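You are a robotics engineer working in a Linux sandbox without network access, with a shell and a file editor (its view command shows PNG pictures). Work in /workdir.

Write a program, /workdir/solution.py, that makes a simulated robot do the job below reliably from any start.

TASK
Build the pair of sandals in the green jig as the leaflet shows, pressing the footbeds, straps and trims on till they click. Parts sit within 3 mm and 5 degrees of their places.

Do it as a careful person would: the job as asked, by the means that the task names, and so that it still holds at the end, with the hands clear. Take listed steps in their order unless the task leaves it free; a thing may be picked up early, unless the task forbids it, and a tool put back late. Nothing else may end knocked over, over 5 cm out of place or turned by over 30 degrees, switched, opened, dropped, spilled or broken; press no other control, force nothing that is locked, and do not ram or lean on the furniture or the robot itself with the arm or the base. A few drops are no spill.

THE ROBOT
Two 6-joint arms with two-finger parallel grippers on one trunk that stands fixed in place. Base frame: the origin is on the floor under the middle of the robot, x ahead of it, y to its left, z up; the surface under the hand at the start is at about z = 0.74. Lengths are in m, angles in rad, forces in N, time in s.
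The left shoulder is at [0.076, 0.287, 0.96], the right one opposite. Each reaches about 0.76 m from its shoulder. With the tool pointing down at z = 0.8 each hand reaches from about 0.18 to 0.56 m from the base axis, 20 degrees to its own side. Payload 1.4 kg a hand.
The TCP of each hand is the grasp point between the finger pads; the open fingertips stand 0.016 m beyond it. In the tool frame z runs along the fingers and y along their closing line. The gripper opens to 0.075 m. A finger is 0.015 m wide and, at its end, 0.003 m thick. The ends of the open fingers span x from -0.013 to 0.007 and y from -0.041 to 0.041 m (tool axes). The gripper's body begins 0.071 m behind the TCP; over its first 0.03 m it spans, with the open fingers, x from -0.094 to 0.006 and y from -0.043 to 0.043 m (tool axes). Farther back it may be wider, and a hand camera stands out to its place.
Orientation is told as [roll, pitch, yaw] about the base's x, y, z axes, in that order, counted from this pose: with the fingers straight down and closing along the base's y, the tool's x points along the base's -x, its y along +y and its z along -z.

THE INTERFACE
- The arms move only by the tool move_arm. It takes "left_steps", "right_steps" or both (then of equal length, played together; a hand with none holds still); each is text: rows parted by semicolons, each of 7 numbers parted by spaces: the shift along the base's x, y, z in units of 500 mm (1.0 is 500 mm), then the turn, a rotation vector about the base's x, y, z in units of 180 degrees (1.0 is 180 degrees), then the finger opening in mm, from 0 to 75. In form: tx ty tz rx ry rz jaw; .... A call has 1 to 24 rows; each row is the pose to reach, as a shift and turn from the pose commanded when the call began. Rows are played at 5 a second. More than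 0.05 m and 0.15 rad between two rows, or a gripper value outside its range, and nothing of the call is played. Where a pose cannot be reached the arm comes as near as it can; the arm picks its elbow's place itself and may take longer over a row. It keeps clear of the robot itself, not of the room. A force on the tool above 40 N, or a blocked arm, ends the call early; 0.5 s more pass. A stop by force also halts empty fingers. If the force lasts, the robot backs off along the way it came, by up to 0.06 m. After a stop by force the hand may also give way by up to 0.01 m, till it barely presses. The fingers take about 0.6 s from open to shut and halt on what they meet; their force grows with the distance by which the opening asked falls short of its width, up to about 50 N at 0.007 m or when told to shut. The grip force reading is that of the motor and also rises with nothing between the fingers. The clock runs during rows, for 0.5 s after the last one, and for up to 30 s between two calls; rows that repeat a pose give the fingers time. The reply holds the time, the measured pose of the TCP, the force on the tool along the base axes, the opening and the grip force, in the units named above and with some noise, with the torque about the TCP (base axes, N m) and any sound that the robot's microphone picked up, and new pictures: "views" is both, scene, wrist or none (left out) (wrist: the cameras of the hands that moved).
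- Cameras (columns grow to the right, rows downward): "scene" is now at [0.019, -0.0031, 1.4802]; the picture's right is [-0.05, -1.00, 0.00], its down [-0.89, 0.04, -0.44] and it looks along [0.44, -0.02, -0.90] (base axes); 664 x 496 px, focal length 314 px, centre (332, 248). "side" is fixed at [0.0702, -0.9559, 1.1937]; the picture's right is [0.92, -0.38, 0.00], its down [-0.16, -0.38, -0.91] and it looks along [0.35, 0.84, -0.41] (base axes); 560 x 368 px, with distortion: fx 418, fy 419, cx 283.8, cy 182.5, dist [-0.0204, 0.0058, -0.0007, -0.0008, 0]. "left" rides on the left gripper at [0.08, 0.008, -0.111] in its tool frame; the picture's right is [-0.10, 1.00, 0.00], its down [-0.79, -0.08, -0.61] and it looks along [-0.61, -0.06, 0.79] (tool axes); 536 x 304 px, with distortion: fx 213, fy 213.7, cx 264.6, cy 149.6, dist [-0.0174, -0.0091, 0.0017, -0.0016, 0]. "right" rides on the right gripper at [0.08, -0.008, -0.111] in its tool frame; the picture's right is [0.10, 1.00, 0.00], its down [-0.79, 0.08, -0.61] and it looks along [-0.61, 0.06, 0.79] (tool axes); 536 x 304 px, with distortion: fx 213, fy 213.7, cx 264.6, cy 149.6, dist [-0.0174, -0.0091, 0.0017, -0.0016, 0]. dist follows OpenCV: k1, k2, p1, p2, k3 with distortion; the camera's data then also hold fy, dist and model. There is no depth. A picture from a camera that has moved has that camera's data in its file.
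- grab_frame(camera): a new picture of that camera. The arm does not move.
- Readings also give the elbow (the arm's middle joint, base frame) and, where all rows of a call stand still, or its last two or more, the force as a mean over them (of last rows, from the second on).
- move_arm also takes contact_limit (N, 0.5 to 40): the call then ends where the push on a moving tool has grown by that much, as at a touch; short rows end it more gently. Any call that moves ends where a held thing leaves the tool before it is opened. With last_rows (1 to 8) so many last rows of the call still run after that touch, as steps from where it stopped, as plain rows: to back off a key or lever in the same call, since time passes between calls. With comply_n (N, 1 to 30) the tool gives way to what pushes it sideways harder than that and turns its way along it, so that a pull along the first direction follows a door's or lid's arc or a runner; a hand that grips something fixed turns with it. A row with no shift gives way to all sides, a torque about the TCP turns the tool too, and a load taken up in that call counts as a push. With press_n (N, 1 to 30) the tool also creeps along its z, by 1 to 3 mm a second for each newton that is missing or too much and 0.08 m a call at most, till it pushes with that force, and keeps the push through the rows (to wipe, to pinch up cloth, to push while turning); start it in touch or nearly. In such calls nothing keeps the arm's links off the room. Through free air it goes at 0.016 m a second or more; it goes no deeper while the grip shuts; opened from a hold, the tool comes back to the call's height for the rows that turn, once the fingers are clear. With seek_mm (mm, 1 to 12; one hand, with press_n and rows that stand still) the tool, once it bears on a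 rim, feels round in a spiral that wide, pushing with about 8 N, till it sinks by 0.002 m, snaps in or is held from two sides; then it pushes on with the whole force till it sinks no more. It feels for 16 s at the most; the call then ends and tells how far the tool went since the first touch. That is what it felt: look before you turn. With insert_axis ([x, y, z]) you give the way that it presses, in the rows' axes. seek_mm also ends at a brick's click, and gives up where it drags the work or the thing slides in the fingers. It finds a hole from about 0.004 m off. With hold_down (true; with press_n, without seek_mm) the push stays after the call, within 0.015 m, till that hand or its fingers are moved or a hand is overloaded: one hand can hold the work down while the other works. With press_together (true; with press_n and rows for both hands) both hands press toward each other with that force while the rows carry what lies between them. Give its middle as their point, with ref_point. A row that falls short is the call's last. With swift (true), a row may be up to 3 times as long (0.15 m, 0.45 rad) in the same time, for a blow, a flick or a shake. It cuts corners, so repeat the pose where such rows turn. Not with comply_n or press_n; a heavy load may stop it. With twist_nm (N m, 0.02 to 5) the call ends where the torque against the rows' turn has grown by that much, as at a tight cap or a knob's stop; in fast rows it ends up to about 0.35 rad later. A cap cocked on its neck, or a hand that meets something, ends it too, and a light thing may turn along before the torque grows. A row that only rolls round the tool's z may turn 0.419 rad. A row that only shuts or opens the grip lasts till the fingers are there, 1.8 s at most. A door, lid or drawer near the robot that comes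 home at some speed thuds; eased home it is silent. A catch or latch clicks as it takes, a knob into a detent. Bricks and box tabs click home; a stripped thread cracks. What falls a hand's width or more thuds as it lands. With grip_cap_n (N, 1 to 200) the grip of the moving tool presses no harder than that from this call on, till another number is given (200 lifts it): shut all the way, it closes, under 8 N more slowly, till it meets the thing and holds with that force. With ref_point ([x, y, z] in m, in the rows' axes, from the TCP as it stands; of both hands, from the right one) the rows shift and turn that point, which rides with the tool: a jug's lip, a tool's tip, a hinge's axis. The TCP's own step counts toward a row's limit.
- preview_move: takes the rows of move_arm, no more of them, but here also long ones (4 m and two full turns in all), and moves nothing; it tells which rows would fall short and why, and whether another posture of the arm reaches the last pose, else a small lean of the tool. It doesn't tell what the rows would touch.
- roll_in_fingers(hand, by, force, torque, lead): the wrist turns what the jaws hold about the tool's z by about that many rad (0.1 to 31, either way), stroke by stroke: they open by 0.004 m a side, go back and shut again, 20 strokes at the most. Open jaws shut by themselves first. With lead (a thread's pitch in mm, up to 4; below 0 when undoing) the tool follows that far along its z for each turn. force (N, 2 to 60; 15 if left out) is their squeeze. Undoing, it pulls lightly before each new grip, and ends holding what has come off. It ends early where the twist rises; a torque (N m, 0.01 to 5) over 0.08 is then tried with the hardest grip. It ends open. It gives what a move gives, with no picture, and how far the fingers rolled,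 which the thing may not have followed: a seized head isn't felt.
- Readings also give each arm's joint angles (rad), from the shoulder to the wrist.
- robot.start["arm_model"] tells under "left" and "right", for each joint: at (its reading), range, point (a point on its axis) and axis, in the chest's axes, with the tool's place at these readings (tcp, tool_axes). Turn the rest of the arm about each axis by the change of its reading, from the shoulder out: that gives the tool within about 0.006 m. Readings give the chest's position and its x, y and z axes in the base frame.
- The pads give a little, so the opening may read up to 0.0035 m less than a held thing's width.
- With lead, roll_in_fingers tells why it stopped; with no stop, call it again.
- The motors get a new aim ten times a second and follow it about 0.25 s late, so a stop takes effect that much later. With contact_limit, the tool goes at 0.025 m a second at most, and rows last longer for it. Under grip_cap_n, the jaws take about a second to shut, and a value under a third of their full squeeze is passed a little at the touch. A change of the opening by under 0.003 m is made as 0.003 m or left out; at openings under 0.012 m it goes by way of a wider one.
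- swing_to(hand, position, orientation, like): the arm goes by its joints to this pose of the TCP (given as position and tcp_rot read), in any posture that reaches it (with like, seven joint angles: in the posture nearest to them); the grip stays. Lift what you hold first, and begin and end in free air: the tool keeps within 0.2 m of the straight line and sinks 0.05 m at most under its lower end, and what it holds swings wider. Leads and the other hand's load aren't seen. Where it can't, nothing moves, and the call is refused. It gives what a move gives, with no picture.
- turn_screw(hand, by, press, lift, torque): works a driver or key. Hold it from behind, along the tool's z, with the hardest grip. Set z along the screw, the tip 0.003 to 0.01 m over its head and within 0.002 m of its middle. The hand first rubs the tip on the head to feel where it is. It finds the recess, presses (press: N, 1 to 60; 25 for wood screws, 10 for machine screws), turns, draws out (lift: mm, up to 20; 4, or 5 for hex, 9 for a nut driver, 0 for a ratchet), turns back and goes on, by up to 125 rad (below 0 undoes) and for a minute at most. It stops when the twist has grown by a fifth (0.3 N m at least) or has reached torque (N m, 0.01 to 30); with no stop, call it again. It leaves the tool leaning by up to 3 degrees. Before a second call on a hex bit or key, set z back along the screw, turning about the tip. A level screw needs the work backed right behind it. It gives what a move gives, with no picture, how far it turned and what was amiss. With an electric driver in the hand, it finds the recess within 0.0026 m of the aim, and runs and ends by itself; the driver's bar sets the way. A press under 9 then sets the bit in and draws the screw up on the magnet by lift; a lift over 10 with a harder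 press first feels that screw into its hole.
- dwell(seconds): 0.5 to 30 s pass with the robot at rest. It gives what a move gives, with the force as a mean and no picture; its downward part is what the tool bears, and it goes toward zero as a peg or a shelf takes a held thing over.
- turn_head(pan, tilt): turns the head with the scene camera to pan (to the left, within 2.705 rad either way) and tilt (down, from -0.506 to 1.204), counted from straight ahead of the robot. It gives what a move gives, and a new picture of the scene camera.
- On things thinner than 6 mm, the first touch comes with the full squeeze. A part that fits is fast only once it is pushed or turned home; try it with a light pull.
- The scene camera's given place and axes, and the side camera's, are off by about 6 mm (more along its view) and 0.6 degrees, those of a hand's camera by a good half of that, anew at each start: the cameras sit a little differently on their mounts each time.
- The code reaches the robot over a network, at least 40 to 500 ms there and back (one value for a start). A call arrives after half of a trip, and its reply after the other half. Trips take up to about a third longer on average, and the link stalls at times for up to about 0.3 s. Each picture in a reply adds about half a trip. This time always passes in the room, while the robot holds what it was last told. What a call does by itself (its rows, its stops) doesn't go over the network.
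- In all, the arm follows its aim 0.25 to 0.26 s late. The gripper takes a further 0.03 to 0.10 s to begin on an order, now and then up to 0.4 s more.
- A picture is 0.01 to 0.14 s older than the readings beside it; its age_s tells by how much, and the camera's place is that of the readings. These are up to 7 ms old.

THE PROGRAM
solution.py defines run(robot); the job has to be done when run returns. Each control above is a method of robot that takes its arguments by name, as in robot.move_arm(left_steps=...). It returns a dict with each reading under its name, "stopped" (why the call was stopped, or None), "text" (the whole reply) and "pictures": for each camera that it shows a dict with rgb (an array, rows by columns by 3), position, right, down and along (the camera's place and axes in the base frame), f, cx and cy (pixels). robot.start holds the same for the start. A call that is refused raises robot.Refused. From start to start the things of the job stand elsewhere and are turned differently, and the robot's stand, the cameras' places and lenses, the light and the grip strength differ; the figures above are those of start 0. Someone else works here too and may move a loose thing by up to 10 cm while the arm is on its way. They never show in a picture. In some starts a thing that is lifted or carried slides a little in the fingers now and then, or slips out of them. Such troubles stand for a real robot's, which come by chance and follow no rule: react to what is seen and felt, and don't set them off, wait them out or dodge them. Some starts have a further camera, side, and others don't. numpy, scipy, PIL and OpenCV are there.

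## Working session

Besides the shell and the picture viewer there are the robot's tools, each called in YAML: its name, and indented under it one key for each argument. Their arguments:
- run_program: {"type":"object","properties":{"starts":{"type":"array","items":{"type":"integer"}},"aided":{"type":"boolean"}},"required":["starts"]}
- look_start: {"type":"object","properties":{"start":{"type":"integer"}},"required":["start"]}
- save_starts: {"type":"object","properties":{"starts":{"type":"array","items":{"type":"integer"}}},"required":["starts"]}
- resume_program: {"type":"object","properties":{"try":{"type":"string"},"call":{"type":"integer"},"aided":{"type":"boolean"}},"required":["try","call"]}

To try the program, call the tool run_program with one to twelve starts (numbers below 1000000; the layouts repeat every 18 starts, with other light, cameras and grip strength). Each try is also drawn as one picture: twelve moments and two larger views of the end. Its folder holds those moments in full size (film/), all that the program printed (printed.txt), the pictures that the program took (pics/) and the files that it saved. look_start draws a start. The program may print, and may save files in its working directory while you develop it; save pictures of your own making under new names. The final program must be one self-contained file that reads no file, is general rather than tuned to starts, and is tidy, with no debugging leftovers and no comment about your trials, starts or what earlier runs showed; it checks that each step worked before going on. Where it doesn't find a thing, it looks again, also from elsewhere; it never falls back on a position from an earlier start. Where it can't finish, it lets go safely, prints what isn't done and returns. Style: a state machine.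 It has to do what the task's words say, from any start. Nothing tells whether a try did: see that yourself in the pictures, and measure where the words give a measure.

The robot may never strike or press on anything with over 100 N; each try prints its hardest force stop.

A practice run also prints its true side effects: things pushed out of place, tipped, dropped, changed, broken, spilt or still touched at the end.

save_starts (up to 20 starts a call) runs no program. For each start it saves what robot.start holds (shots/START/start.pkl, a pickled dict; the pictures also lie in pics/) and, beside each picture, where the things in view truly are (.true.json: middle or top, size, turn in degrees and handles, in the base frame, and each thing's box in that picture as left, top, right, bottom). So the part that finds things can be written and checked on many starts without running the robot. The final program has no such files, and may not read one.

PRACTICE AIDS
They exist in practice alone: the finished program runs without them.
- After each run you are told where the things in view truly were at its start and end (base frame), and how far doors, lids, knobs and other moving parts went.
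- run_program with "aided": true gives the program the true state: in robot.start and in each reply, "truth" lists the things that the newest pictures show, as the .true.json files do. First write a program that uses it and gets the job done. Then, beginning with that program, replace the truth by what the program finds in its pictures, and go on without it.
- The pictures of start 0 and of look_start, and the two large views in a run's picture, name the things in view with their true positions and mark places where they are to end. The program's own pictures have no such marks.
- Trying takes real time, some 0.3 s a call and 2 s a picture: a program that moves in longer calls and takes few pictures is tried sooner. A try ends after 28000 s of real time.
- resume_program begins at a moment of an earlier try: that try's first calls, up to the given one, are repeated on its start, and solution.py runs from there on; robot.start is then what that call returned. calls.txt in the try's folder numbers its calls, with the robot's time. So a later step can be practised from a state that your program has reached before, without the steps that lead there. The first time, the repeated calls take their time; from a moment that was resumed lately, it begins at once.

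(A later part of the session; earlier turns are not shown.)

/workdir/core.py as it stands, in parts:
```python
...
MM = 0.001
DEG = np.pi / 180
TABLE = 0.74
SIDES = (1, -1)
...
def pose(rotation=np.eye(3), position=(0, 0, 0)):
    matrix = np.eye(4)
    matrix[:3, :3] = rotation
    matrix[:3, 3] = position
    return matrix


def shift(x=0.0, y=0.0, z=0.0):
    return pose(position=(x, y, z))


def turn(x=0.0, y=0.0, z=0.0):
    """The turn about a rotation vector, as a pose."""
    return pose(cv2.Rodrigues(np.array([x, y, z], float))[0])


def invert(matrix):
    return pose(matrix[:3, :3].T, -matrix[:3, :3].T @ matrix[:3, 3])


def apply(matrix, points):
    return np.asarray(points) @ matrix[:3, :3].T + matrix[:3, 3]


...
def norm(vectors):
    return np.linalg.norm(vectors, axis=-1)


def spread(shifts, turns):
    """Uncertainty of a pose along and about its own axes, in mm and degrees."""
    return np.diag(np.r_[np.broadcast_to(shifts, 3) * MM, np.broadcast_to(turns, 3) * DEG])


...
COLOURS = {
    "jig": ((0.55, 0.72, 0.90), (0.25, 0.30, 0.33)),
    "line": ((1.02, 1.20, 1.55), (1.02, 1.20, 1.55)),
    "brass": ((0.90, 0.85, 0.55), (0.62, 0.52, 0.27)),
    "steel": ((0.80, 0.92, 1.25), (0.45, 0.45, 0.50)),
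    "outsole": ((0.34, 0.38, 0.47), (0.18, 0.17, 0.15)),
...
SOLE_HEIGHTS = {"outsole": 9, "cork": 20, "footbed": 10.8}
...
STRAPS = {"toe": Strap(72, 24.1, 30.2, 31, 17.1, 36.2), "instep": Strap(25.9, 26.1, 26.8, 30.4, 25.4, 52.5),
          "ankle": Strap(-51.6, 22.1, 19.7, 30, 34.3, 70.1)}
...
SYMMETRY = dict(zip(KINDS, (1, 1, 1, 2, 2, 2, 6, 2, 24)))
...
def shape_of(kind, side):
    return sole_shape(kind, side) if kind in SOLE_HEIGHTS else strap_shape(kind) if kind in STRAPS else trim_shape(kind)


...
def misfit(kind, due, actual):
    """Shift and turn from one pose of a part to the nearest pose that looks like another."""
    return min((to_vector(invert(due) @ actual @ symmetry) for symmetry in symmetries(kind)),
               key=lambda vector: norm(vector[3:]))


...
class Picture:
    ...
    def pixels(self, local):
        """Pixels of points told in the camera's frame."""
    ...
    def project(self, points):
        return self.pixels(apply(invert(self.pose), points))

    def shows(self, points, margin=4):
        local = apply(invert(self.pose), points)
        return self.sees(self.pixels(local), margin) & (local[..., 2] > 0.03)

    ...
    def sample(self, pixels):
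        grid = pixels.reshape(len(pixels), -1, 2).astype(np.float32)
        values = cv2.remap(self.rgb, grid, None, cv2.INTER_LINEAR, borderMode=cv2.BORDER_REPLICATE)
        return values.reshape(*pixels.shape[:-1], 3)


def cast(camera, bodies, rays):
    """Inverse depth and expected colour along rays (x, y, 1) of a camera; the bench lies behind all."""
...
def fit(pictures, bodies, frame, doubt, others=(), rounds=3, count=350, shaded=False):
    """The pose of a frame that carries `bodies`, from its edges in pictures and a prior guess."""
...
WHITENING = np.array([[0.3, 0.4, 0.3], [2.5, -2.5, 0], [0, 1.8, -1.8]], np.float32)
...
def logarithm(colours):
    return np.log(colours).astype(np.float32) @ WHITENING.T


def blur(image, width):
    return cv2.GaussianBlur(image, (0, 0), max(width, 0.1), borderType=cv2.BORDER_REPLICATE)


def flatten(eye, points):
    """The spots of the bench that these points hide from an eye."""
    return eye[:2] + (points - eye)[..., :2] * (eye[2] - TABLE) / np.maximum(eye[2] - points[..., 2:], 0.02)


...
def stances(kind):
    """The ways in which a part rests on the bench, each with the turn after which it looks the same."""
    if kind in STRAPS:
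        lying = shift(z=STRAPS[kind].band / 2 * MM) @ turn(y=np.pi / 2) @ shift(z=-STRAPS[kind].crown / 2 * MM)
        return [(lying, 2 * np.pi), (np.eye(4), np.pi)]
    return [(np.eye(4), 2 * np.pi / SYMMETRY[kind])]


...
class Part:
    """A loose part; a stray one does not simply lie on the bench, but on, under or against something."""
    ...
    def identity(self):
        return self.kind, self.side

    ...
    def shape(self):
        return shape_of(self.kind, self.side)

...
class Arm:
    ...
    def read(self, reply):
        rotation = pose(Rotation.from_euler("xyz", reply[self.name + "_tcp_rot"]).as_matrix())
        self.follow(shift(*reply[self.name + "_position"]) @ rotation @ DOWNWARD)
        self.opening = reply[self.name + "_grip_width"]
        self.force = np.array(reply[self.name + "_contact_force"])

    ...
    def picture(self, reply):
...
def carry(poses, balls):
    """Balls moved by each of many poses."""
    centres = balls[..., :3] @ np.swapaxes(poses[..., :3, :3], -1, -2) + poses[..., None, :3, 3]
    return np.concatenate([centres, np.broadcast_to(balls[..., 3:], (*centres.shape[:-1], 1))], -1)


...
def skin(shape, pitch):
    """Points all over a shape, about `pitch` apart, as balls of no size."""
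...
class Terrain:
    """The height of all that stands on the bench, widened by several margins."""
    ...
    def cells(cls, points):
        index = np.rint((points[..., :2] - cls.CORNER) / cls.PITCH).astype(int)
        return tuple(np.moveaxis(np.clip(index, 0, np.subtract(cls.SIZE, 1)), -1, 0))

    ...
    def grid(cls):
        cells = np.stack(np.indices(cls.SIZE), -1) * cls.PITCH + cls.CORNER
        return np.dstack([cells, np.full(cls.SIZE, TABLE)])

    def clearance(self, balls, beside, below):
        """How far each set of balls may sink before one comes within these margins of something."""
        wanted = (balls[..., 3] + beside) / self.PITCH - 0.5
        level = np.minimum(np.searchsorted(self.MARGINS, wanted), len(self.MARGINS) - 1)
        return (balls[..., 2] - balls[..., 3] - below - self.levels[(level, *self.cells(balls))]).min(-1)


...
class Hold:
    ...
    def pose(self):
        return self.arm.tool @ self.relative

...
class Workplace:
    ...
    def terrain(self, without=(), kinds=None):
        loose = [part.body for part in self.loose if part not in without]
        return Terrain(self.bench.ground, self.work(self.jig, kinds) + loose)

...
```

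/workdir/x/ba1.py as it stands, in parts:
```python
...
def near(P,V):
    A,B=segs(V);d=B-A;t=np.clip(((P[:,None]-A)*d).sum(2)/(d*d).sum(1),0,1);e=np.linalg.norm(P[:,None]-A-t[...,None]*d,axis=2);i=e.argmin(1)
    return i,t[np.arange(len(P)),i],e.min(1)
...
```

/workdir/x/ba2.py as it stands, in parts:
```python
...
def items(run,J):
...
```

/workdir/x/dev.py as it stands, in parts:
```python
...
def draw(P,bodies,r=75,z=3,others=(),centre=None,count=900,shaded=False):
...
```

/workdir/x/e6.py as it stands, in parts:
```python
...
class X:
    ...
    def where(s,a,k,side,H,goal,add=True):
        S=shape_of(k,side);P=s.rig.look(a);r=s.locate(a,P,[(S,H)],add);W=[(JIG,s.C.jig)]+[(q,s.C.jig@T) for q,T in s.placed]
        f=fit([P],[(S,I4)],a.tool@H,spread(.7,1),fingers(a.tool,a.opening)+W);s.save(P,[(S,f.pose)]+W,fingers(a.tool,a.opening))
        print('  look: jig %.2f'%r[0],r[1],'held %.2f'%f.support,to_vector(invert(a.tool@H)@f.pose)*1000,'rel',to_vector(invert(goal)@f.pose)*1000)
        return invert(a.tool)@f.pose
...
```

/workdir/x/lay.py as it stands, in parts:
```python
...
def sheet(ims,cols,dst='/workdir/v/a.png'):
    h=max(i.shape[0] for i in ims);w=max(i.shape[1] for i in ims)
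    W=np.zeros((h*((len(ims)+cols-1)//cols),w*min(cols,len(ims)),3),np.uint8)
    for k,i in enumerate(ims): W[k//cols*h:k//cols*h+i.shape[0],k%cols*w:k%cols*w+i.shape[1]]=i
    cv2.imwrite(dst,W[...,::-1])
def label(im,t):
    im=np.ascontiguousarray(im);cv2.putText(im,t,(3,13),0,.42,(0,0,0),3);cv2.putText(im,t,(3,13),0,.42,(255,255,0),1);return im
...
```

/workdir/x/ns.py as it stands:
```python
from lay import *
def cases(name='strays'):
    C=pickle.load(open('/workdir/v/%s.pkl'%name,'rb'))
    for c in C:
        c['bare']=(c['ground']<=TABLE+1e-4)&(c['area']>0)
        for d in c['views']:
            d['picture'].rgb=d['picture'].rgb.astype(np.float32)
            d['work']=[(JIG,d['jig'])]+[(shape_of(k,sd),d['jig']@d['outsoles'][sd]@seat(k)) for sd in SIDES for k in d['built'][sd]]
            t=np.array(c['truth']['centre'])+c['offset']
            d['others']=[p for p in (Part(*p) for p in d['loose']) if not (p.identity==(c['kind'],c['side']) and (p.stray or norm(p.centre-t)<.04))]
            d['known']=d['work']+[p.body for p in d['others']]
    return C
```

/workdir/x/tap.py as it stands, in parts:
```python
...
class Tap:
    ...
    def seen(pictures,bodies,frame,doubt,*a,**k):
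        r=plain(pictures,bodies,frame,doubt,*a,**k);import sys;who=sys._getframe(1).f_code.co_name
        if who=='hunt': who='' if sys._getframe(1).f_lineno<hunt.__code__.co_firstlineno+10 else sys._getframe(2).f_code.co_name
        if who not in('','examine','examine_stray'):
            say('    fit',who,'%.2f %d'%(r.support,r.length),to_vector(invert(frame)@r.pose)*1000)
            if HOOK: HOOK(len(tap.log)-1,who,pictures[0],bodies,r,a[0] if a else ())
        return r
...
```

```bash
cd /workdir/x && cat > bd.py <<'E'
from ns import *
GRID=Terrain.grid()
def unlike(change):
    """How badly two colours agree; light varies more than hue."""
    return np.minimum(((change/(0.2,0.12,0.12))**2).sum(-1)/2,6)
def runs_of(colours):
    runs=((np.gradient(colours,axis=0)+1j*np.gradient(colours,axis=1))**2).sum(-1)
    return runs/(abs(runs)+0.003)
class Backdrop:
    def __init__(self,picture,known,free):
        self.picture,self.eye=picture,picture.pose[:3,3]
        local=apply(invert(picture.pose),GRID)
        self.valid=valid=picture.shows(GRID)&free&(norm(GRID-self.eye)<2.2*(self.eye[2]-TABLE))
        due,nearness=np.ones(GRID.shape,np.float32),np.zeros(valid.shape)
        nearness[valid],due[valid]=cast(picture.pose,known,local[valid]/local[valid][:,2:])
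        self.heights=np.where(nearness>0,(self.eye[2]-TABLE)*(1-1/np.maximum(nearness*local[...,2],1e-6)),0)
        self.due=logarithm(blur(due,.6));seen=logarithm(picture.sample(picture.pixels(local))+8)
        self.seen=seen-np.median((seen-self.due)[valid],0)
        self.surprise=np.min([unlike(self.seen-np.roll(self.due,step,(0,1))) for step in itertools.product((-1,0,1),repeat=2)],0)
        self.runs=runs_of(blur(self.seen,.5))*cv2.erode(valid.astype(np.uint8),np.ones((3,3)))
        known_runs=runs_of(self.due)
        self.fresh=self.runs*(1-cv2.dilate(abs(known_runs),np.ones((3,3))))
    def odds(self,kind):
        top,wall=np.array(COLOURS[{'flower':'petal','buckle':'brass','dome':'steel'}.get(kind,kind)])
        palette=logarithm(np.vstack([np.linspace(top,wall,4),.7*wall]))
        return (self.surprise-np.min([unlike(self.seen-c) for c in palette],0))*self.valid
E
cat > n4.py <<'E'
from bd import *
C=cases();ims=[];un=np.linalg.inv(WHITENING)
for key in sys.argv[1:]:
    k,v=map(int,key.split(':'));c=C[k];d=c['views'][v];P=d['picture'];t0=time.time()
    B=Backdrop(P,d['known'],c['bare']);L=B.odds(c['kind']);print(time.time()-t0)
    i,j=Terrain.cells(np.array(c['truth']['centre']));w=(slice(max(i-48,0),i+48),slice(j-48,j+48))
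    row=[np.exp(B.seen@un.T)*150,128+np.dstack([L,L*0,-L])*25,np.dstack([abs(B.fresh)]*3)*255]
    ims+=[label(cv2.resize(np.clip((r*B.valid[...,None])[w],0,255).astype(np.uint8)[::-1,::-1],None,fx=1.75,fy=1.75),key) for r in row]
sheet(ims,9)
E
python3 n4.py 2:0 2:1 3:2 9:2 17:1 24:0 34:0 35:0 39:0 43:1 27:0 20:0 0:0 13:0 12:0
```

```text
0.22359299659729004
0.17722630500793457
0.2651033401489258
0.2383580207824707
0.25354766845703125
0.1574556827545166
0.15710663795471191
0.17015624046325684
0.18229031562805176
0.16943097114562988
0.1721353530883789
0.18770599365234375
0.18316268920898438
0.18007636070251465
0.1656341552734375
```

View /workdir/v/a.png

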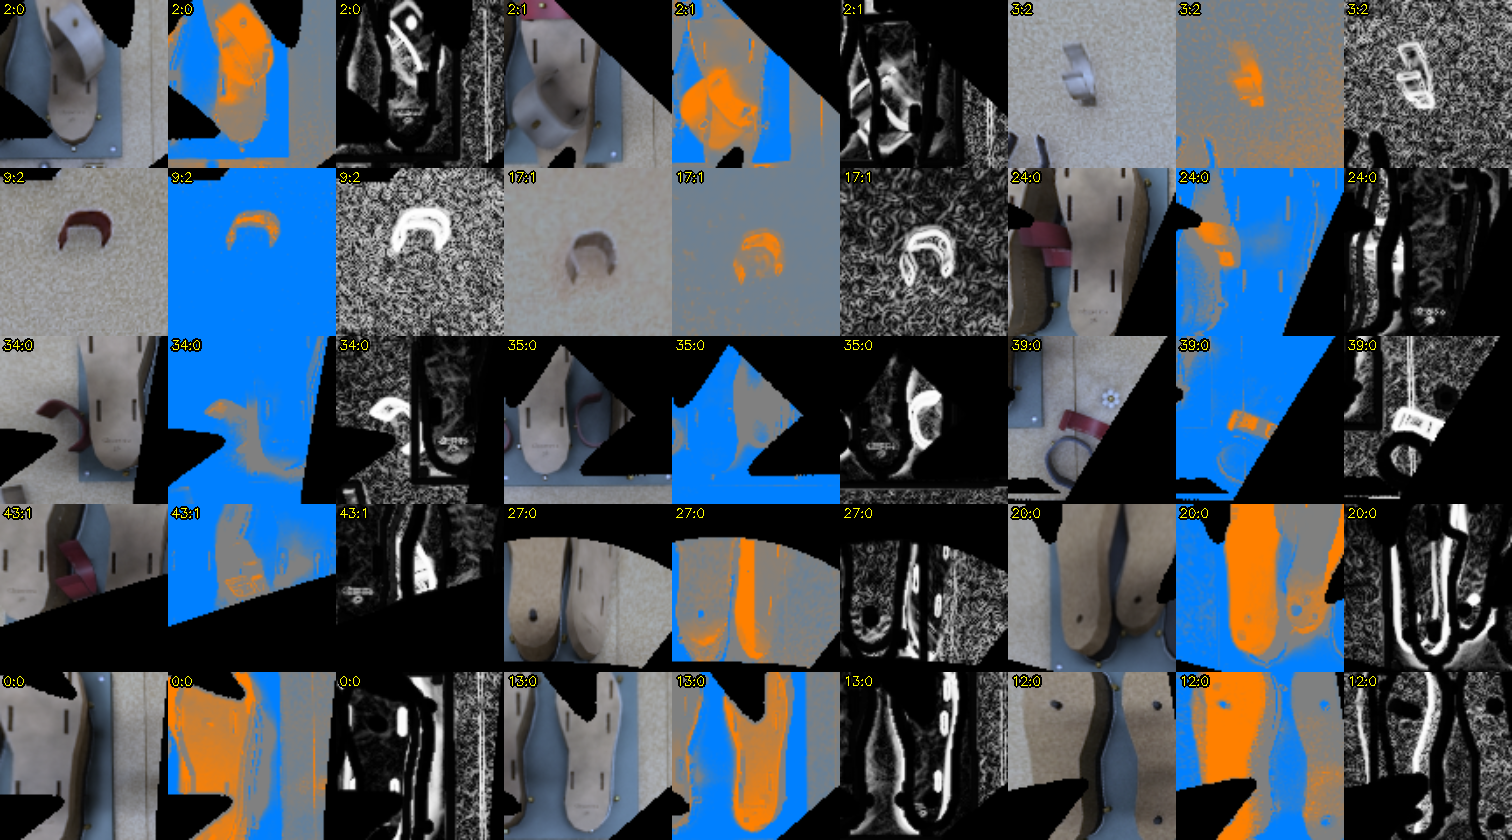

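```bash
cd /workdir/x && python3 - <<'E'
s=open('bd.py').read()
s=s.replace("return np.minimum(((change/(0.2,0.12,0.12))**2).sum(-1)/2,6)","return ((change*(0.5,1,1))**2).sum(-1)")
s=s.replace("return (self.surprise-np.min([unlike(self.seen-c) for c in palette],0))*self.valid","miss=np.min([unlike(self.seen-c) for c in palette],0)\n        return (self.surprise-miss)/(self.surprise+miss+.08)*self.valid")
s=s.replace("runs/(abs(runs)+0.003)","runs/(abs(runs)+0.015)")
s=s.replace("self.fresh=self.runs*(1-cv2.dilate(abs(known_runs),np.ones((3,3))))","k=blur(np.dstack([known_runs.real,known_runs.imag]),1)@(1.5,1.5j);share=np.clip((k*self.runs.conj()).real/(abs(self.runs)**2+1e-6),0,1);self.fresh=self.runs*(1-share)")
open('bd.py','w').write(s)
s=open('n4.py').read().replace("*25,","*127,");open('n4.py','w').write(s)
E
python3 n4.py 2:0 2:1 3:2 9:2 17:1 24:0 34:0 35:0 39:0 43:1 27:0 20:0 0:0 13:0 12:0 >/dev/null
```

```text
(no output)
```

View /workdir/v/a.png

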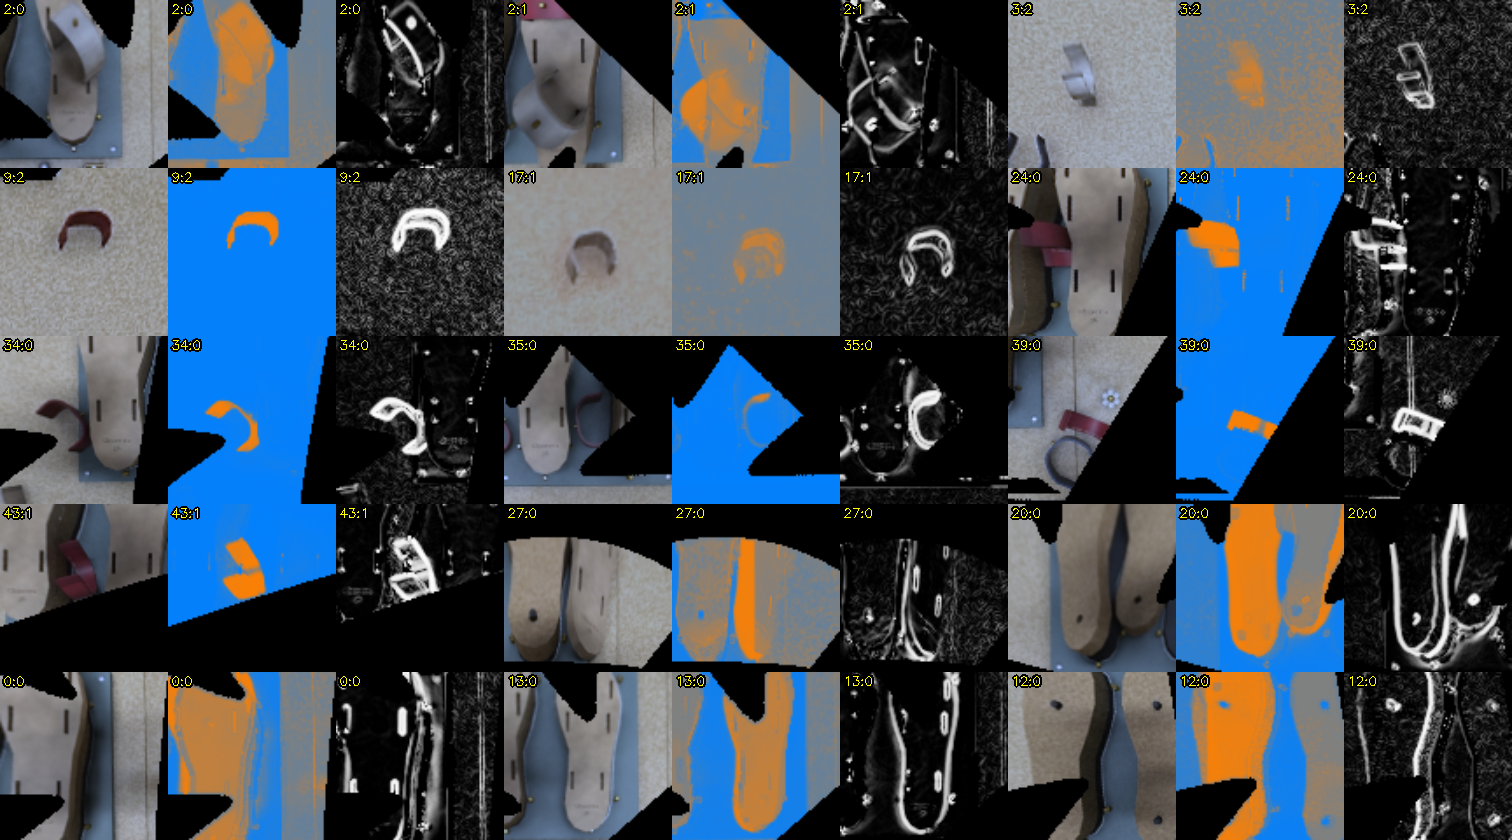

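```bash
cd /workdir/x && cat > bd.py <<'E'
from ns import *
import os
E=lambda k,d:float(os.environ.get(k,d))
GRID=Terrain.grid();PITCH=Terrain.PITCH
def unlike(change):
    return ((change*(0.5,1,1))**2).sum(-1)
def runs_of(colours):
    runs=((np.gradient(colours,axis=0)+1j*np.gradient(colours,axis=1))**2).sum(-1)
    return runs/(abs(runs)+0.015)
def soften(runs,width):
    return blur(np.dstack([runs.real,runs.imag]).astype(np.float32),width)
def attitudes(kind):
    if kind in SOLE_HEIGHTS:
        tilts=[turn(x=roll*DEG) for roll in (0,-28,28,-60,60,180)]
    else:
        rises=np.arccos(np.linspace(-1,1,90//min(SYMMETRY[kind],6)))
        tilts=[turn(y=rise)@turn(z=k*2*np.pi/SYMMETRY[kind]*0.618) for k,rise in enumerate(rises)]
        tilts+=[s for s,_ in stances(kind)]
    count=60 if kind in SOLE_HEIGHTS else 20 if kind in STRAPS else 12
    return [turn(z=2*np.pi*(k+0.38*n)/count)@tilt for n,tilt in enumerate(tilts) for k in range(count)]
class Backdrop:
    def __init__(self,picture,known,free):
        self.picture,self.known,self.eye=picture,known,picture.pose[:3,3]
        local=apply(invert(picture.pose),GRID)
        self.valid=valid=picture.shows(GRID)&free&(norm(GRID-self.eye)<2.2*(self.eye[2]-TABLE))
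        due,nearness=np.ones(GRID.shape,np.float32),np.zeros(valid.shape)
        nearness[valid],due[valid]=cast(picture.pose,known,local[valid]/local[valid][:,2:])
        self.heights=np.where(nearness>0,(self.eye[2]-TABLE)*(1-1/np.maximum(nearness*local[...,2],1e-6)),0)
        self.due=logarithm(blur(due,.6));seen=logarithm(picture.sample(picture.pixels(local))+8)
        self.seen=seen-np.median((seen-self.due)[valid],0)
        self.surprise=np.min([unlike(self.seen-np.roll(self.due,step,(0,1))) for step in itertools.product((-1,0,1),repeat=2)],0)
        runs=runs_of(blur(self.seen,.5))*cv2.erode(valid.astype(np.uint8),np.ones((3,3)))
        share=np.clip((soften(runs_of(self.due),1)@(1.5,1.5j)*runs.conj()).real/(abs(runs)**2+1e-6),0,1)
        self.fresh=runs*(1-share)
    def odds(self,kind):
        top,wall=np.array(COLOURS[{'flower':'petal','buckle':'brass','dome':'steel'}.get(kind,kind)])
        palette=logarithm(np.vstack([np.linspace(top,wall,4),.7*wall]))
        miss=np.min([unlike(self.seen-c) for c in palette],0)
        return (self.surprise-miss)/(self.surprise+miss+.08)*self.valid
    def signs(self,kind):
        """high where such a part may lie"""
        odds=self.odds(kind);width=norm(np.ptp(shape_of(kind,1).points,axis=0))/PITCH/7
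        return blur(np.maximum(blur(odds,1),0)*blur(abs(self.fresh),1.5),width)
    def template(self,shape,placement):
        points=apply(placement,shape.points);flat=(flatten(self.eye,points)-Terrain.CORNER)/PITCH
        corner=np.floor(flat.min(0)).astype(int)-2;size=np.minimum(np.ceil(flat.max(0)).astype(int)+3-corner,200)
        canvas=np.zeros((*(2*size),4),np.float32);flat=np.rint(((flat-corner)*2+.5)*16).astype(np.int32)[:,::-1].copy()
        facing=((shape.normals@placement[:3,:3].T)*(self.eye-points[shape.faces[:,0]])).sum(1)>0
        order=np.flatnonzero(facing)[np.argsort(points[shape.faces[facing],2].mean(1))]
        shades=np.c_[logarithm(shape.shades(placement,self.eye)[order])[:,0],np.ones(len(order))]
        for triangle,shade in zip(flat[shape.faces[order]],shades.tolist()):
            cv2.fillConvexPoly(canvas,triangle,(shade[0],shade[1],0,0),cv2.LINE_8,4)
        canvas=cv2.resize(canvas,tuple(size[::-1].tolist()),interpolation=cv2.INTER_AREA)[...,:2]
        runs=runs_of(canvas*(.5,.5))
        return np.dstack([canvas[...,1],runs.real,runs.imag,abs(runs)]).astype(np.float32),corner
    def guesses(self,identity,cell,count=8):
        kind=identity[0];shape=shape_of(*identity);middle=shape.points.mean(0)
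        radius=norm(shape.points-middle).max();reach=int(.7*radius/PITCH)+3
        odds=self.odds(kind);near=np.zeros(odds.shape,bool);near[max(cell[0]-reach//2,0):cell[0]+reach//2,max(cell[1]-reach//2,0):cell[1]+reach//2]=1
        low,high=np.percentile(self.heights[near&self.valid],(10,90))
        found=[];wc=E('WC',.5) if kind not in SOLE_HEIGHTS else E('WS',.1)
        for floor in ([low,high] if high-low>.01 else [low]):
            hidden=self.heights>floor+.008
            layers=np.dstack([wc*np.where(hidden,np.maximum(odds,-.15),odds),soften(self.fresh,.9),-E('LAM',.12)*np.where(self.valid,np.where(hidden,.3,1),.3)]).astype(np.float32)
            layers=np.pad(layers,((150,250),(150,250),(0,0)))
            for attitude in attitudes(kind):
                arms=(shape.points-middle)@attitude[:3,:3].T;z=floor-arms[:,2].min();scale=1-z/(self.eye[2]-TABLE)
                placement=shift(*(self.eye+(GRID[cell]-self.eye)*scale))@pose(attitude[:3,:3])@shift(*-middle)
                t,corner=self.template(shape,placement);a,b=np.maximum(corner+150-reach,0)
                _,best,_,place=cv2.minMaxLoc(cv2.matchTemplate(layers[a:a+t.shape[0]+2*reach,b:b+t.shape[1]+2*reach],t,cv2.TM_CCORR))
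                found.append(Part(*identity,shift(*(np.array(place[::-1])-reach)*PITCH*scale)@placement,best))
        kept=[]
        for part in sorted(found,key=lambda part:-part.score):
            if len(kept)<count and all(norm(misfit(kind,part.pose,other.pose)/np.repeat((.015,.4 if kind not in SOLE_HEIGHTS else .2),3))>1 for other in kept): kept.append(part)
        return kept
def errs(c,p):
    S=p.shape.points;m=apply(p.pose,(S.min(0)+S.max(0))/2);t=c['truth']
    return norm(m-t['centre']-c['offset'])*1000,np.degrees(np.arccos(np.clip(p.pose[2,2],-1,1)))
E
cat > n5.py <<'E'
from bd import *
C=cases();ims=[];un=np.linalg.inv(WHITENING)
for key in sys.argv[1:]:
    k,v=map(int,key.split(':'));c=C[k];d=c['views'][v];P=d['picture'];t0=time.time();idn=(c['kind'],c['side'])
    B=Backdrop(P,d['known'],c['bare']);S=B.signs(c['kind']);cell=np.unravel_index(S.argmax(),S.shape)
    t=np.array(c['truth']['centre'])+c['offset'];tf=flatten(B.eye,t)
    G=B.guesses(idn,cell);t1=time.time();out=[]
    for g in G:
        middle=shift(*g.shape.points.mean(0));eye=(invert(g.pose@middle)@P.pose)[:3,3];eye/=norm(eye)
        doubt=spread(3,7 if c['kind'] not in SOLE_HEIGHTS else (12,5,3));doubt[:3,:3]+=np.outer(eye,eye)*6*MM
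        f=fit([P],[(g.shape,invert(middle))],g.pose@middle,doubt,d['known'],rounds=4);f=fit([P],[(g.shape,invert(middle))],f.pose,doubt*.6,d['known'])
        p=Part(*idn,f.pose@invert(middle),g.score,0,f.support);p.length=f.length;out.append((g,p))
    print(key,c['kind'],'tilt',round(c['truth']['tilt']),'peak %.3f off %.0f'%(S.max(),1000*norm(GRID[cell][:2]-tf)),'%.1f %.1fs'%(t1-t0,time.time()-t1))
    print('   ',' | '.join('%.0f (%.0f,%.0f)>(%.0f,%.0f) %.2f %d'%(g.score,*errs(c,g),*errs(c,p),p.support,p.length) for g,p in out))
    best=max(out,key=lambda o:o[1].support*o[1].length**.5)[1];u=P.project(t);r=40 if c['kind'] not in SOLE_HEIGHTS else 100
    ims+=[label(draw(P,[b.body],r=r,z=100/r,others=d['known'],centre=u,count=300),key) for b in (out[0][0],best)]
sheet(ims,8)
E
OMP_NUM_THREADS=1 python3 n5.py 2:0 2:1 3:2 9:2 17:1 24:0 24:1 24:2 34:0 35:0 35:1 39:0 39:2 43:0 43:1 43:3
```

```text
2:0 instep tilt 0 peak 0.194 off 21 2.0 0.9s
    289 (11,69)>(4,66) 0.43 198 | 282 (10,103)>(9,98) 0.52 212 | 269 (14,54)>(14,57) 0.14 198 | 267 (12,30)>(14,34) 0.26 153 | 266 (10,82)>(14,87) 0.38 249 | 266 (11,117)>(10,118) 0.29 207 | 265 (12,43)>(6,44) 0.44 172 | 264 (11,50)>(13,52) 0.27 174
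2:1 instep tilt 0 peak 0.134 off 22 2.1 1.0s
    293 (8,82)>(4,88) 0.27 370 | 284 (12,103)>(10,102) 0.27 394 | 280 (11,90)>(11,92) 0.28 345 | 276 (17,69)>(24,74) 0.14 425 | 275 (15,82)>(25,89) 0.15 390 | 271 (15,54)>(15,58) 0.19 334 | 271 (11,85)>(12,85) 0.25 275 | 270 (10,87)>(12,90) 0.25 213
3:2 instep tilt 155 peak 0.140 off 24 1.7 0.5s
    98 (9,95)>(8,94) 0.24 62 | 97 (3,163)>(3,158) 0.87 59 | 97 (4,145)>(4,146) 0.68 51 | 95 (11,74)>(12,73) 0.42 54 | 92 (21,126)>(20,126) 0.43 60 | 90 (19,95)>(19,94) 0.44 63 | 87 (6,103)>(6,102) 0.48 59 | 87 (5,133)>(6,136) 0.41 50
9:2 toe tilt 90 peak 0.343 off 21 1.6 0.5s
    192 (3,90)>(5,89) 0.96 128 | 177 (30,35)>(27,32) 0.85 133 | 177 (16,71)>(14,74) 0.77 132 | 164 (17,25)>(15,19) 0.77 132 | 149 (19,71)>(21,75) 0.69 134 | 145 (12,57)>(9,55) 0.84 132 | 136 (20,85)>(18,80) 0.80 132 | 135 (21,17)>(16,22) 0.79 128
17:1 instep tilt 90 peak 0.136 off 17 1.8 0.5s
    126 (7,90)>(5,90) 0.96 91 | 112 (7,93)>(6,92) 0.87 89 | 100 (7,90)>(7,89) 0.69 94 | 100 (43,54)>(43,54) 0.21 56 | 99 (19,80)>(19,82) 0.65 81 | 98 (19,80)>(19,80) 0.56 85 | 93 (17,114)>(18,113) 0.65 59 | 91 (42,35)>(42,35) 0.24 51
24:0 toe tilt 127 peak 0.343 off 6 1.8 0.7s
    243 (13,50)>(14,47) 0.55 195 | 237 (18,145)>(20,140) 0.46 193 | 235 (4,126)>(1,128) 0.78 169 | 231 (11,30)>(13,38) 0.36 171 | 230 (11,98)>(16,97) 0.53 178 | 230 (12,54)>(14,56) 0.25 233 | 229 (13,54)>(12,53) 0.29 176 | 227 (8,109)>(8,100) 0.45 127
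24:1 toe tilt 127 peak 0.396 off 22 1.7 0.8s
    214 (3,71)>(6,71) 0.50 230 | 203 (4,145)>(1,128) 0.82 282 | 201 (4,126)>(3,127) 0.84 279 | 189 (3,133)>(2,127) 0.82 275 | 186 (6,155)>(11,152) 0.59 232 | 182 (5,117)>(7,123) 0.77 278 | 174 (9,80)>(5,75) 0.41 279 | 174 (9,163)>(5,167) 0.40 279
24:2 toe tilt 127 peak 0.465 off 6 1.7 0.9s
    176 (3,126)>(2,126) 0.78 334 | 174 (8,145)>(2,127) 0.82 357 | 165 (7,111)>(9,105) 0.48 296 | 151 (9,109)>(10,103) 0.45 257 | 149 (12,77)>(10,79) 0.40 271 | 144 (9,82)>(7,79) 0.37 303 | 143 (5,98)>(9,93) 0.14 400 | 142 (10,82)>(8,80) 0.36 268
34:0 toe tilt 90 peak 0.218 off 35 1.7 0.7s
    139 (9,90)>(2,90) 0.92 281 | 102 (6,80)>(2,90) 0.89 317 | 90 (7,114)>(5,104) 0.54 327 | 83 (11,100)>(11,91) 0.44 337 | 62 (18,117)>(7,120) 0.45 269 | 58 (11,109)>(18,111) 0.41 355 | 53 (16,123)>(21,118) 0.33 368 | 53 (13,114)>(14,109) 0.21 345
35:0 toe tilt 100 peak 0.053 off 34 1.7 0.7s
    34 (8,106)>(2,108) 0.43 257 | 27 (17,71)>(16,70) 0.18 244 | 26 (3,93)>(2,99) 0.53 289 | 22 (19,71)>(22,77) 0.35 181 | 22 (19,57)>(20,52) 0.33 210 | 18 (63,93)>(61,91) 0.46 113 | 17 (57,66)>(57,68) 0.19 104 | 17 (21,93)>(21,94) 0.40 172
35:1 toe tilt 100 peak 0.126 off 164 1.6 0.6s
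    98 (128,90)>(128,91) 0.82 214 | 74 (121,100)>(124,100) 0.39 257 | 49 (125,80)>(127,90) 0.82 218 | 48 (119,109)>(119,110) 0.42 285 | 36 (124,114)>(125,114) 0.23 235 | 34 (126,87)>(126,88) 0.49 234 | 31 (122,123)>(122,118) 0.21 268 | 30 (117,117)>(120,113) 0.49 254
39:0 toe tilt 157 peak 0.311 off 16 1.5 0.7s
    127 (6,180)>(5,176) 0.90 259 | 118 (6,145)>(5,147) 0.86 246 | 115 (7,150)>(8,161) 0.66 266 | 112 (10,145)>(10,144) 0.78 270 | 110 (10,39)>(5,41) 0.49 282 | 108 (4,155)>(4,158) 0.89 260 | 108 (4,141)>(13,160) 0.59 307 | 100 (6,25)>(2,26) 0.52 249
39:2 toe tilt 157 peak 0.317 off 21 1.6 0.7s
    117 (8,163)>(6,161) 0.90 343 | 116 (5,145)>(6,157) 0.92 368 | 110 (7,163)>(5,167) 0.72 293 | 104 (4,155)>(5,169) 0.83 314 | 98 (6,25)>(7,31) 0.49 294 | 96 (12,137)>(7,157) 0.83 377 | 96 (14,47)>(12,44) 0.57 329 | 96 (8,150)>(8,151) 0.47 256
43:0 toe tilt 161 peak 0.347 off 17 1.7 0.7s
    172 (2,163)>(6,160) 0.66 294 | 165 (3,180)>(5,179) 0.55 251 | 164 (7,123)>(8,119) 0.32 221 | 164 (18,103)>(20,100) 0.48 295 | 162 (16,66)>(17,64) 0.33 252 | 161 (19,57)>(22,57) 0.30 222 | 158 (13,109)>(14,118) 0.48 167 | 158 (10,126)>(10,126) 0.33 269
43:1 toe tilt 161 peak 0.407 off 6 1.6 0.8s
    242 (12,106)>(9,102) 0.43 314 | 236 (7,163)>(4,158) 0.75 350 | 229 (3,145)>(3,158) 0.75 352 | 221 (8,126)>(10,116) 0.32 337 | 220 (16,82)>(21,75) 0.32 364 | 218 (12,66)>(18,70) 0.32 335 | 214 (15,109)>(11,103) 0.32 248 | 200 (13,95)>(17,92) 0.28 342
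43:3 toe tilt 161 peak 0.291 off 38 3.3 0.5s
    100 (4,114)>(4,114) 0.73 94 | 99 (7,150)>(7,156) 0.50 93 | 97 (10,93)>(10,98) 0.74 92 | 93 (9,163)>(11,167) 0.65 93 | 93 (3,163)>(3,162) 0.79 78 | 93 (10,141)>(10,136) 0.58 115 | 93 (24,93)>(25,97) 0.72 108 | 92 (20,150)>(20,156) 0.48 102
```

View /workdir/v/a.png

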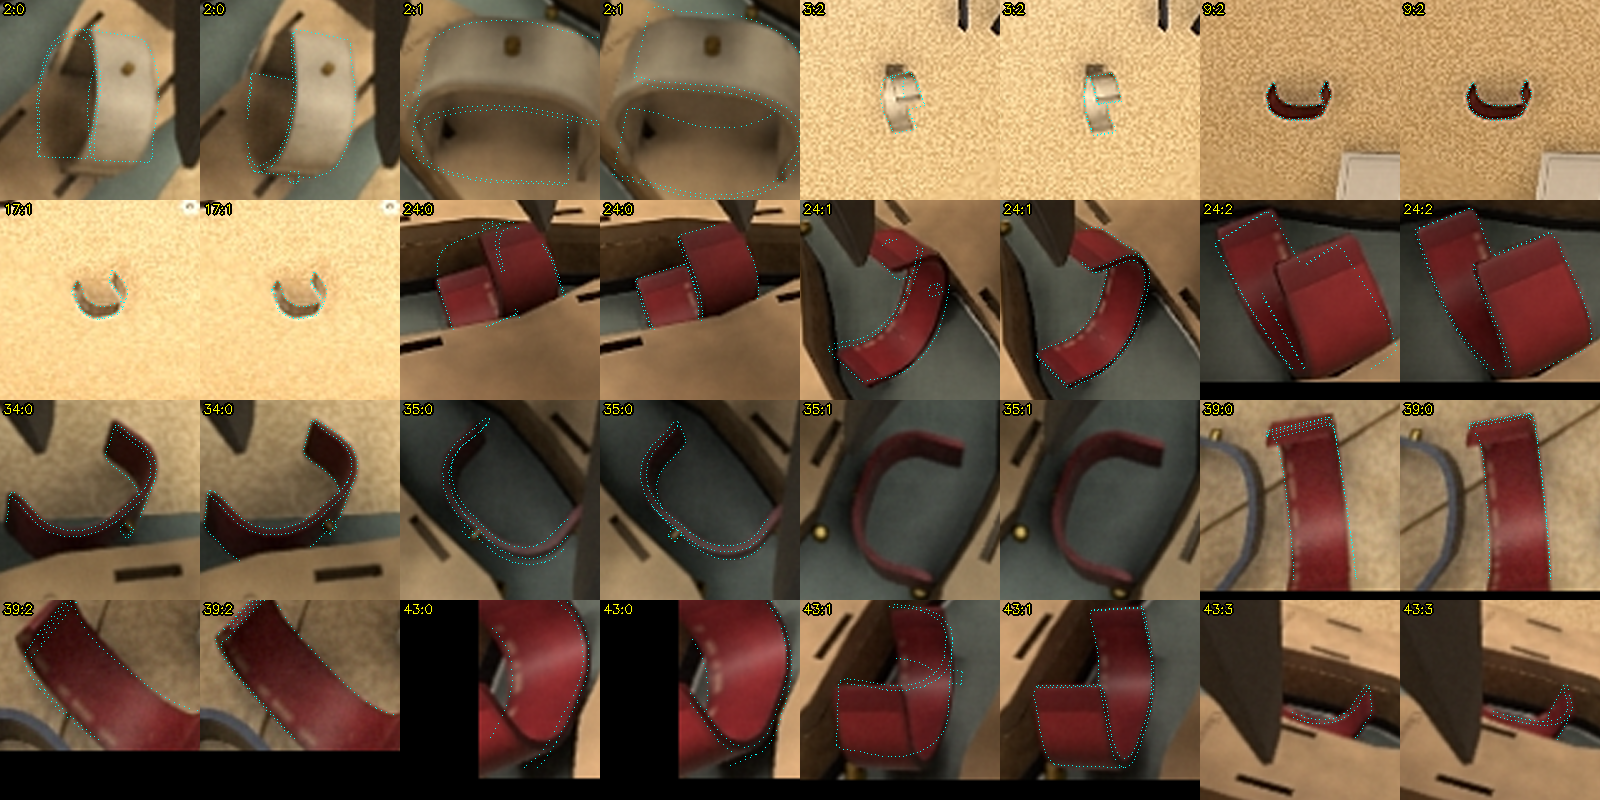

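```bash
cd /workdir/x && python3 - <<'E'
s=open('bd.py').read()
s=s.replace("def errs(c,p):",'''    def refine(self,g):
        middle=shift(*g.shape.points.mean(0));eye=(invert(g.pose@middle)@self.picture.pose)[:3,3];eye/=norm(eye)
        doubt=spread(3,7 if g.kind not in SOLE_HEIGHTS else (12,5,3));doubt[:3,:3]+=np.outer(eye,eye)*6*MM
        f=fit([self.picture],[(g.shape,invert(middle))],g.pose@middle,doubt,self.known,rounds=4)
        if f.support>.25: f=fit([self.picture],[(g.shape,invert(middle))],f.pose,doubt*.6,self.known)
        p=Part(*g.identity,f.pose@invert(middle),g.score,0,f.support);p.length=f.length;return p
    def rate(self,p):
        """novelty of edges, colour, visible share, penetration, gap"""
        t,corner=self.template(*p.body);w=tuple(np.clip(corner[k]+np.arange(t.shape[k]),0,Terrain.SIZE[k]-1) for k in(0,1));w=np.ix_(*w)
        local=apply(invert(self.picture.pose),GRID[w]);near=cast(self.picture.pose,[p.body],(local/local[...,2:]).reshape(-1,3))[0].reshape(t.shape[:2])
        h=np.where(near>0,(self.eye[2]-TABLE)*(1-1/np.maximum(near*local[...,2],1e-6)),0).astype(np.float32)
        vis=self.valid[w]&(cv2.dilate(h,np.ones((3,3)))>self.heights[w])
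        f=soften(self.fresh[w],.9);nov=((t[...,1:3]*f).sum(-1)*vis).sum()/((t[...,3]*vis).sum()+10)
        col=(t[...,0]*vis*self.odds(p.kind)[w]).sum()/((t[...,0]*vis).sum()+1)
        balls=carry(p.pose,skin(p.shape,4*MM))
        if not hasattr(self,'solid'):
            self.solid=cv2.erode(Terrain(np.full(Terrain.SIZE,TABLE,np.float32),[b for b in self.known if not any(b[0] is shape_of(k,s) for k in STRAPS for s in SIDES)]).levels[0],np.ones((7,7)))
            self.terrain=Terrain(np.full(Terrain.SIZE,TABLE,np.float32),self.known)
        pen=(self.solid[Terrain.cells(balls)]-balls[:,2]).max();gap=self.terrain.clearance(balls,3*MM,0)
        p.nov,p.col,p.vis,p.pen,p.gap=nov,col,(t[...,0]*vis).sum()/max(t[...,0].sum(),1),pen*1000,gap*1000;p.mass=((t[...,1:3]*f).sum(-1)*vis).sum()
def errs(c,p):''')
s=s.replace("np.where(hidden,np.maximum(odds,-.15),odds),","np.where(hidden,np.maximum(odds,-.15),odds)-E('BIAS',0)*self.valid,")
open('bd.py','w').write(s)
E
cat > n6.py <<'E'
from bd import *
C=cases();res=[];which=sys.argv[1]
for k,c in enumerate(C):
  if (c['kind'] in SOLE_HEIGHTS)!=(which[0]=='s') or which[0]=='s' and k%2!=int(which[1]): continue
  for v,d in enumerate(c['views'][:3] if which[0]=='s' else c['views']):
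    P=d['picture'];t0=time.time();idn=(c['kind'],c['side']);t=np.array(c['truth']['centre'])+c['offset']
    if not P.shows(t) or t[2]<.7: continue
    B=Backdrop(P,d['known'],c['bare']);S=B.signs(c['kind']);tf=flatten(B.eye,t);top=S.max()
    S=S*(norm(GRID[...,:2]-tf)<(.06 if which[0]!='s' else .13));cell=np.unravel_index(S.argmax(),S.shape)
    if not B.valid[cell]: cell=Terrain.cells(tf)
    try: G=B.guesses(idn,cell)
    except Exception as e: print(k,v,e);continue
    F=[B.refine(g) for g in G]
    for p in F: B.rate(p);p.err=errs(c,p);p.good=p.err[0]<(11 if d['arm'] else 16) and abs(p.err[1]-c['truth']['tilt'])<(12 if which[0]!='s' else 7)
    b=max(F,key=lambda p:p.support*max(p.mass,0))
    res.append((k,v,F,b))
    if len(sys.argv)>2: print('%d:%d%s'%(k,v,'' if d['arm'] else 'H'),c['kind'],'tilt',round(c['truth']['tilt']),'peak %.2f/%.2f'%(S.max(),top),'rank',[i for i,p in enumerate(F) if p.good][:2],'OK ' if b.good else 'BAD','(%.0f,%.0f) sup %.2f len %d nov %.2f col %.2f vis %.2f pen %.0f gap %.0f'%(*b.err,b.support,b.length,b.nov,b.col,b.vis,b.pen,b.gap),'%.1fs'%(time.time()-t0),flush=True)
print({k:v for k,v in os.environ.items() if k in('WC','WS','LAM','BIAS')},len(res),'any',sum(any(p.good for p in r[2]) for r in res),'best',sum(r[3].good for r in res),'first',sum(r[2][0].good for r in res),'bad',['%d:%d'%r[:2] for r in res if not r[3].good])
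E
export OMP_NUM_THREADS=1; (WC=.15 python3 n6.py t v > ../v/o1.txt & (WC=.3 BIAS=.25 python3 n6.py t; ) > ../v/o2.txt; wait;  WC=.15 LAM=.25 python3 n6.py t >> ../v/o1.txt & (WC=.05 LAM=.15 python3 n6.py t; ) >> ../v/o2.txt; wait); cat ../v/o1.txt ../v/o2.txt
```

```text
2:0 instep tilt 0 peak 0.19/0.19 rank [1, 4] OK  (2,1) sup 0.74 len 214 nov 0.30 col 0.52 vis 1.00 pen -1 gap 1 3.1s
2:1 instep tilt 0 peak 0.13/0.13 rank [1] OK  (6,2) sup 0.53 len 328 nov 0.27 col 0.45 vis 1.00 pen 2 gap -2 3.2s
3:2H instep tilt 155 peak 0.14/0.14 rank [0, 1] OK  (3,158) sup 0.87 len 59 nov 0.20 col 0.40 vis 1.00 pen -2 gap 2 2.6s
9:2H toe tilt 90 peak 0.34/0.34 rank [0] OK  (5,89) sup 0.96 len 128 nov 0.63 col 0.49 vis 0.99 pen 3 gap -3 2.4s
17:1H instep tilt 90 peak 0.14/0.14 rank [0, 1] OK  (5,90) sup 0.96 len 91 nov 0.35 col 0.34 vis 1.00 pen 0 gap -0 2.5s
24:0 toe tilt 127 peak 0.34/0.34 rank [3] OK  (1,128) sup 0.78 len 169 nov 0.50 col 0.70 vis 0.82 pen -1 gap -24 2.7s
24:1 toe tilt 127 peak 0.40/0.40 rank [1, 2] OK  (3,127) sup 0.84 len 279 nov 0.46 col 0.74 vis 0.91 pen -2 gap -8 2.6s
24:2 toe tilt 127 peak 0.46/0.46 rank [0, 1] OK  (2,127) sup 0.81 len 357 nov 0.46 col 0.79 vis 0.98 pen 1 gap -25 2.7s
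24:3 toe tilt 127 peak 0.36/0.36 rank [0, 2] OK  (2,129) sup 0.85 len 284 nov 0.45 col 0.67 vis 1.00 pen -1 gap -23 2.5s
34:0 toe tilt 90 peak 0.22/0.22 rank [0, 1] OK  (2,90) sup 0.92 len 281 nov 0.57 col 0.32 vis 0.95 pen 1 gap -1 2.7s
35:0 toe tilt 100 peak 0.05/0.05 rank [0, 1] OK  (2,99) sup 0.53 len 286 nov 0.55 col -0.27 vis 0.91 pen -1 gap -30 2.5s
35:1 toe tilt 100 peak 0.11/0.13 rank [0, 1] OK  (1,102) sup 0.71 len 303 nov 0.58 col 0.18 vis 0.94 pen 1 gap -31 2.6s
39:0 toe tilt 157 peak 0.31/0.31 rank [1, 2] OK  (4,158) sup 0.89 len 260 nov 0.49 col 0.55 vis 0.87 pen -0 gap 0 2.4s
39:1 toe tilt 157 peak 0.34/0.34 rank [0, 1] OK  (5,158) sup 0.86 len 354 nov 0.53 col 0.62 vis 1.00 pen 2 gap -2 2.7s
39:2 toe tilt 157 peak 0.32/0.32 rank [0, 1] OK  (6,157) sup 0.92 len 368 nov 0.49 col 0.53 vis 0.83 pen -0 gap 0 2.6s
39:3 toe tilt 157 peak 0.31/0.31 rank [0, 7] OK  (5,158) sup 0.93 len 183 nov 0.55 col 0.61 vis 0.99 pen 3 gap -3 2.4s
39:4 toe tilt 157 peak 0.34/0.34 rank [0, 2] OK  (5,157) sup 0.89 len 415 nov 0.54 col 0.59 vis 1.00 pen -0 gap 0 2.7s
43:0 toe tilt 161 peak 0.35/0.35 rank [0] OK  (6,160) sup 0.66 len 294 nov 0.39 col 0.68 vis 0.67 pen -4 gap 4 2.8s
43:1 toe tilt 161 peak 0.41/0.41 rank [1, 2] OK  (3,158) sup 0.78 len 346 nov 0.50 col 0.73 vis 0.99 pen -0 gap -20 2.7s
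43:3 toe tilt 161 peak 0.29/0.29 rank [2, 4] BAD (4,114) sup 0.73 len 94 nov 0.46 col 0.68 vis 0.37 pen 29 gap -31 4.2s
43:5H toe tilt 161 peak 0.38/0.38 rank [2, 3] BAD (15,92) sup 0.82 len 88 nov 0.41 col 0.49 vis 1.00 pen 0 gap -0 2.4s
{'WC': '.15'} 21 any 21 best 19 first 13 bad ['43:3', '43:5']
{'WC': '.15', 'LAM': '.25'} 21 any 21 best 19 first 15 bad ['43:3', '43:5']
{'WC': '.3', 'BIAS': '.25'} 21 any 19 best 17 first 8 bad ['2:0', '24:0', '43:3', '43:5']
{'WC': '.05', 'LAM': '.15'} 21 any 21 best 18 first 15 bad ['24:0', '43:3', '43:5']
```

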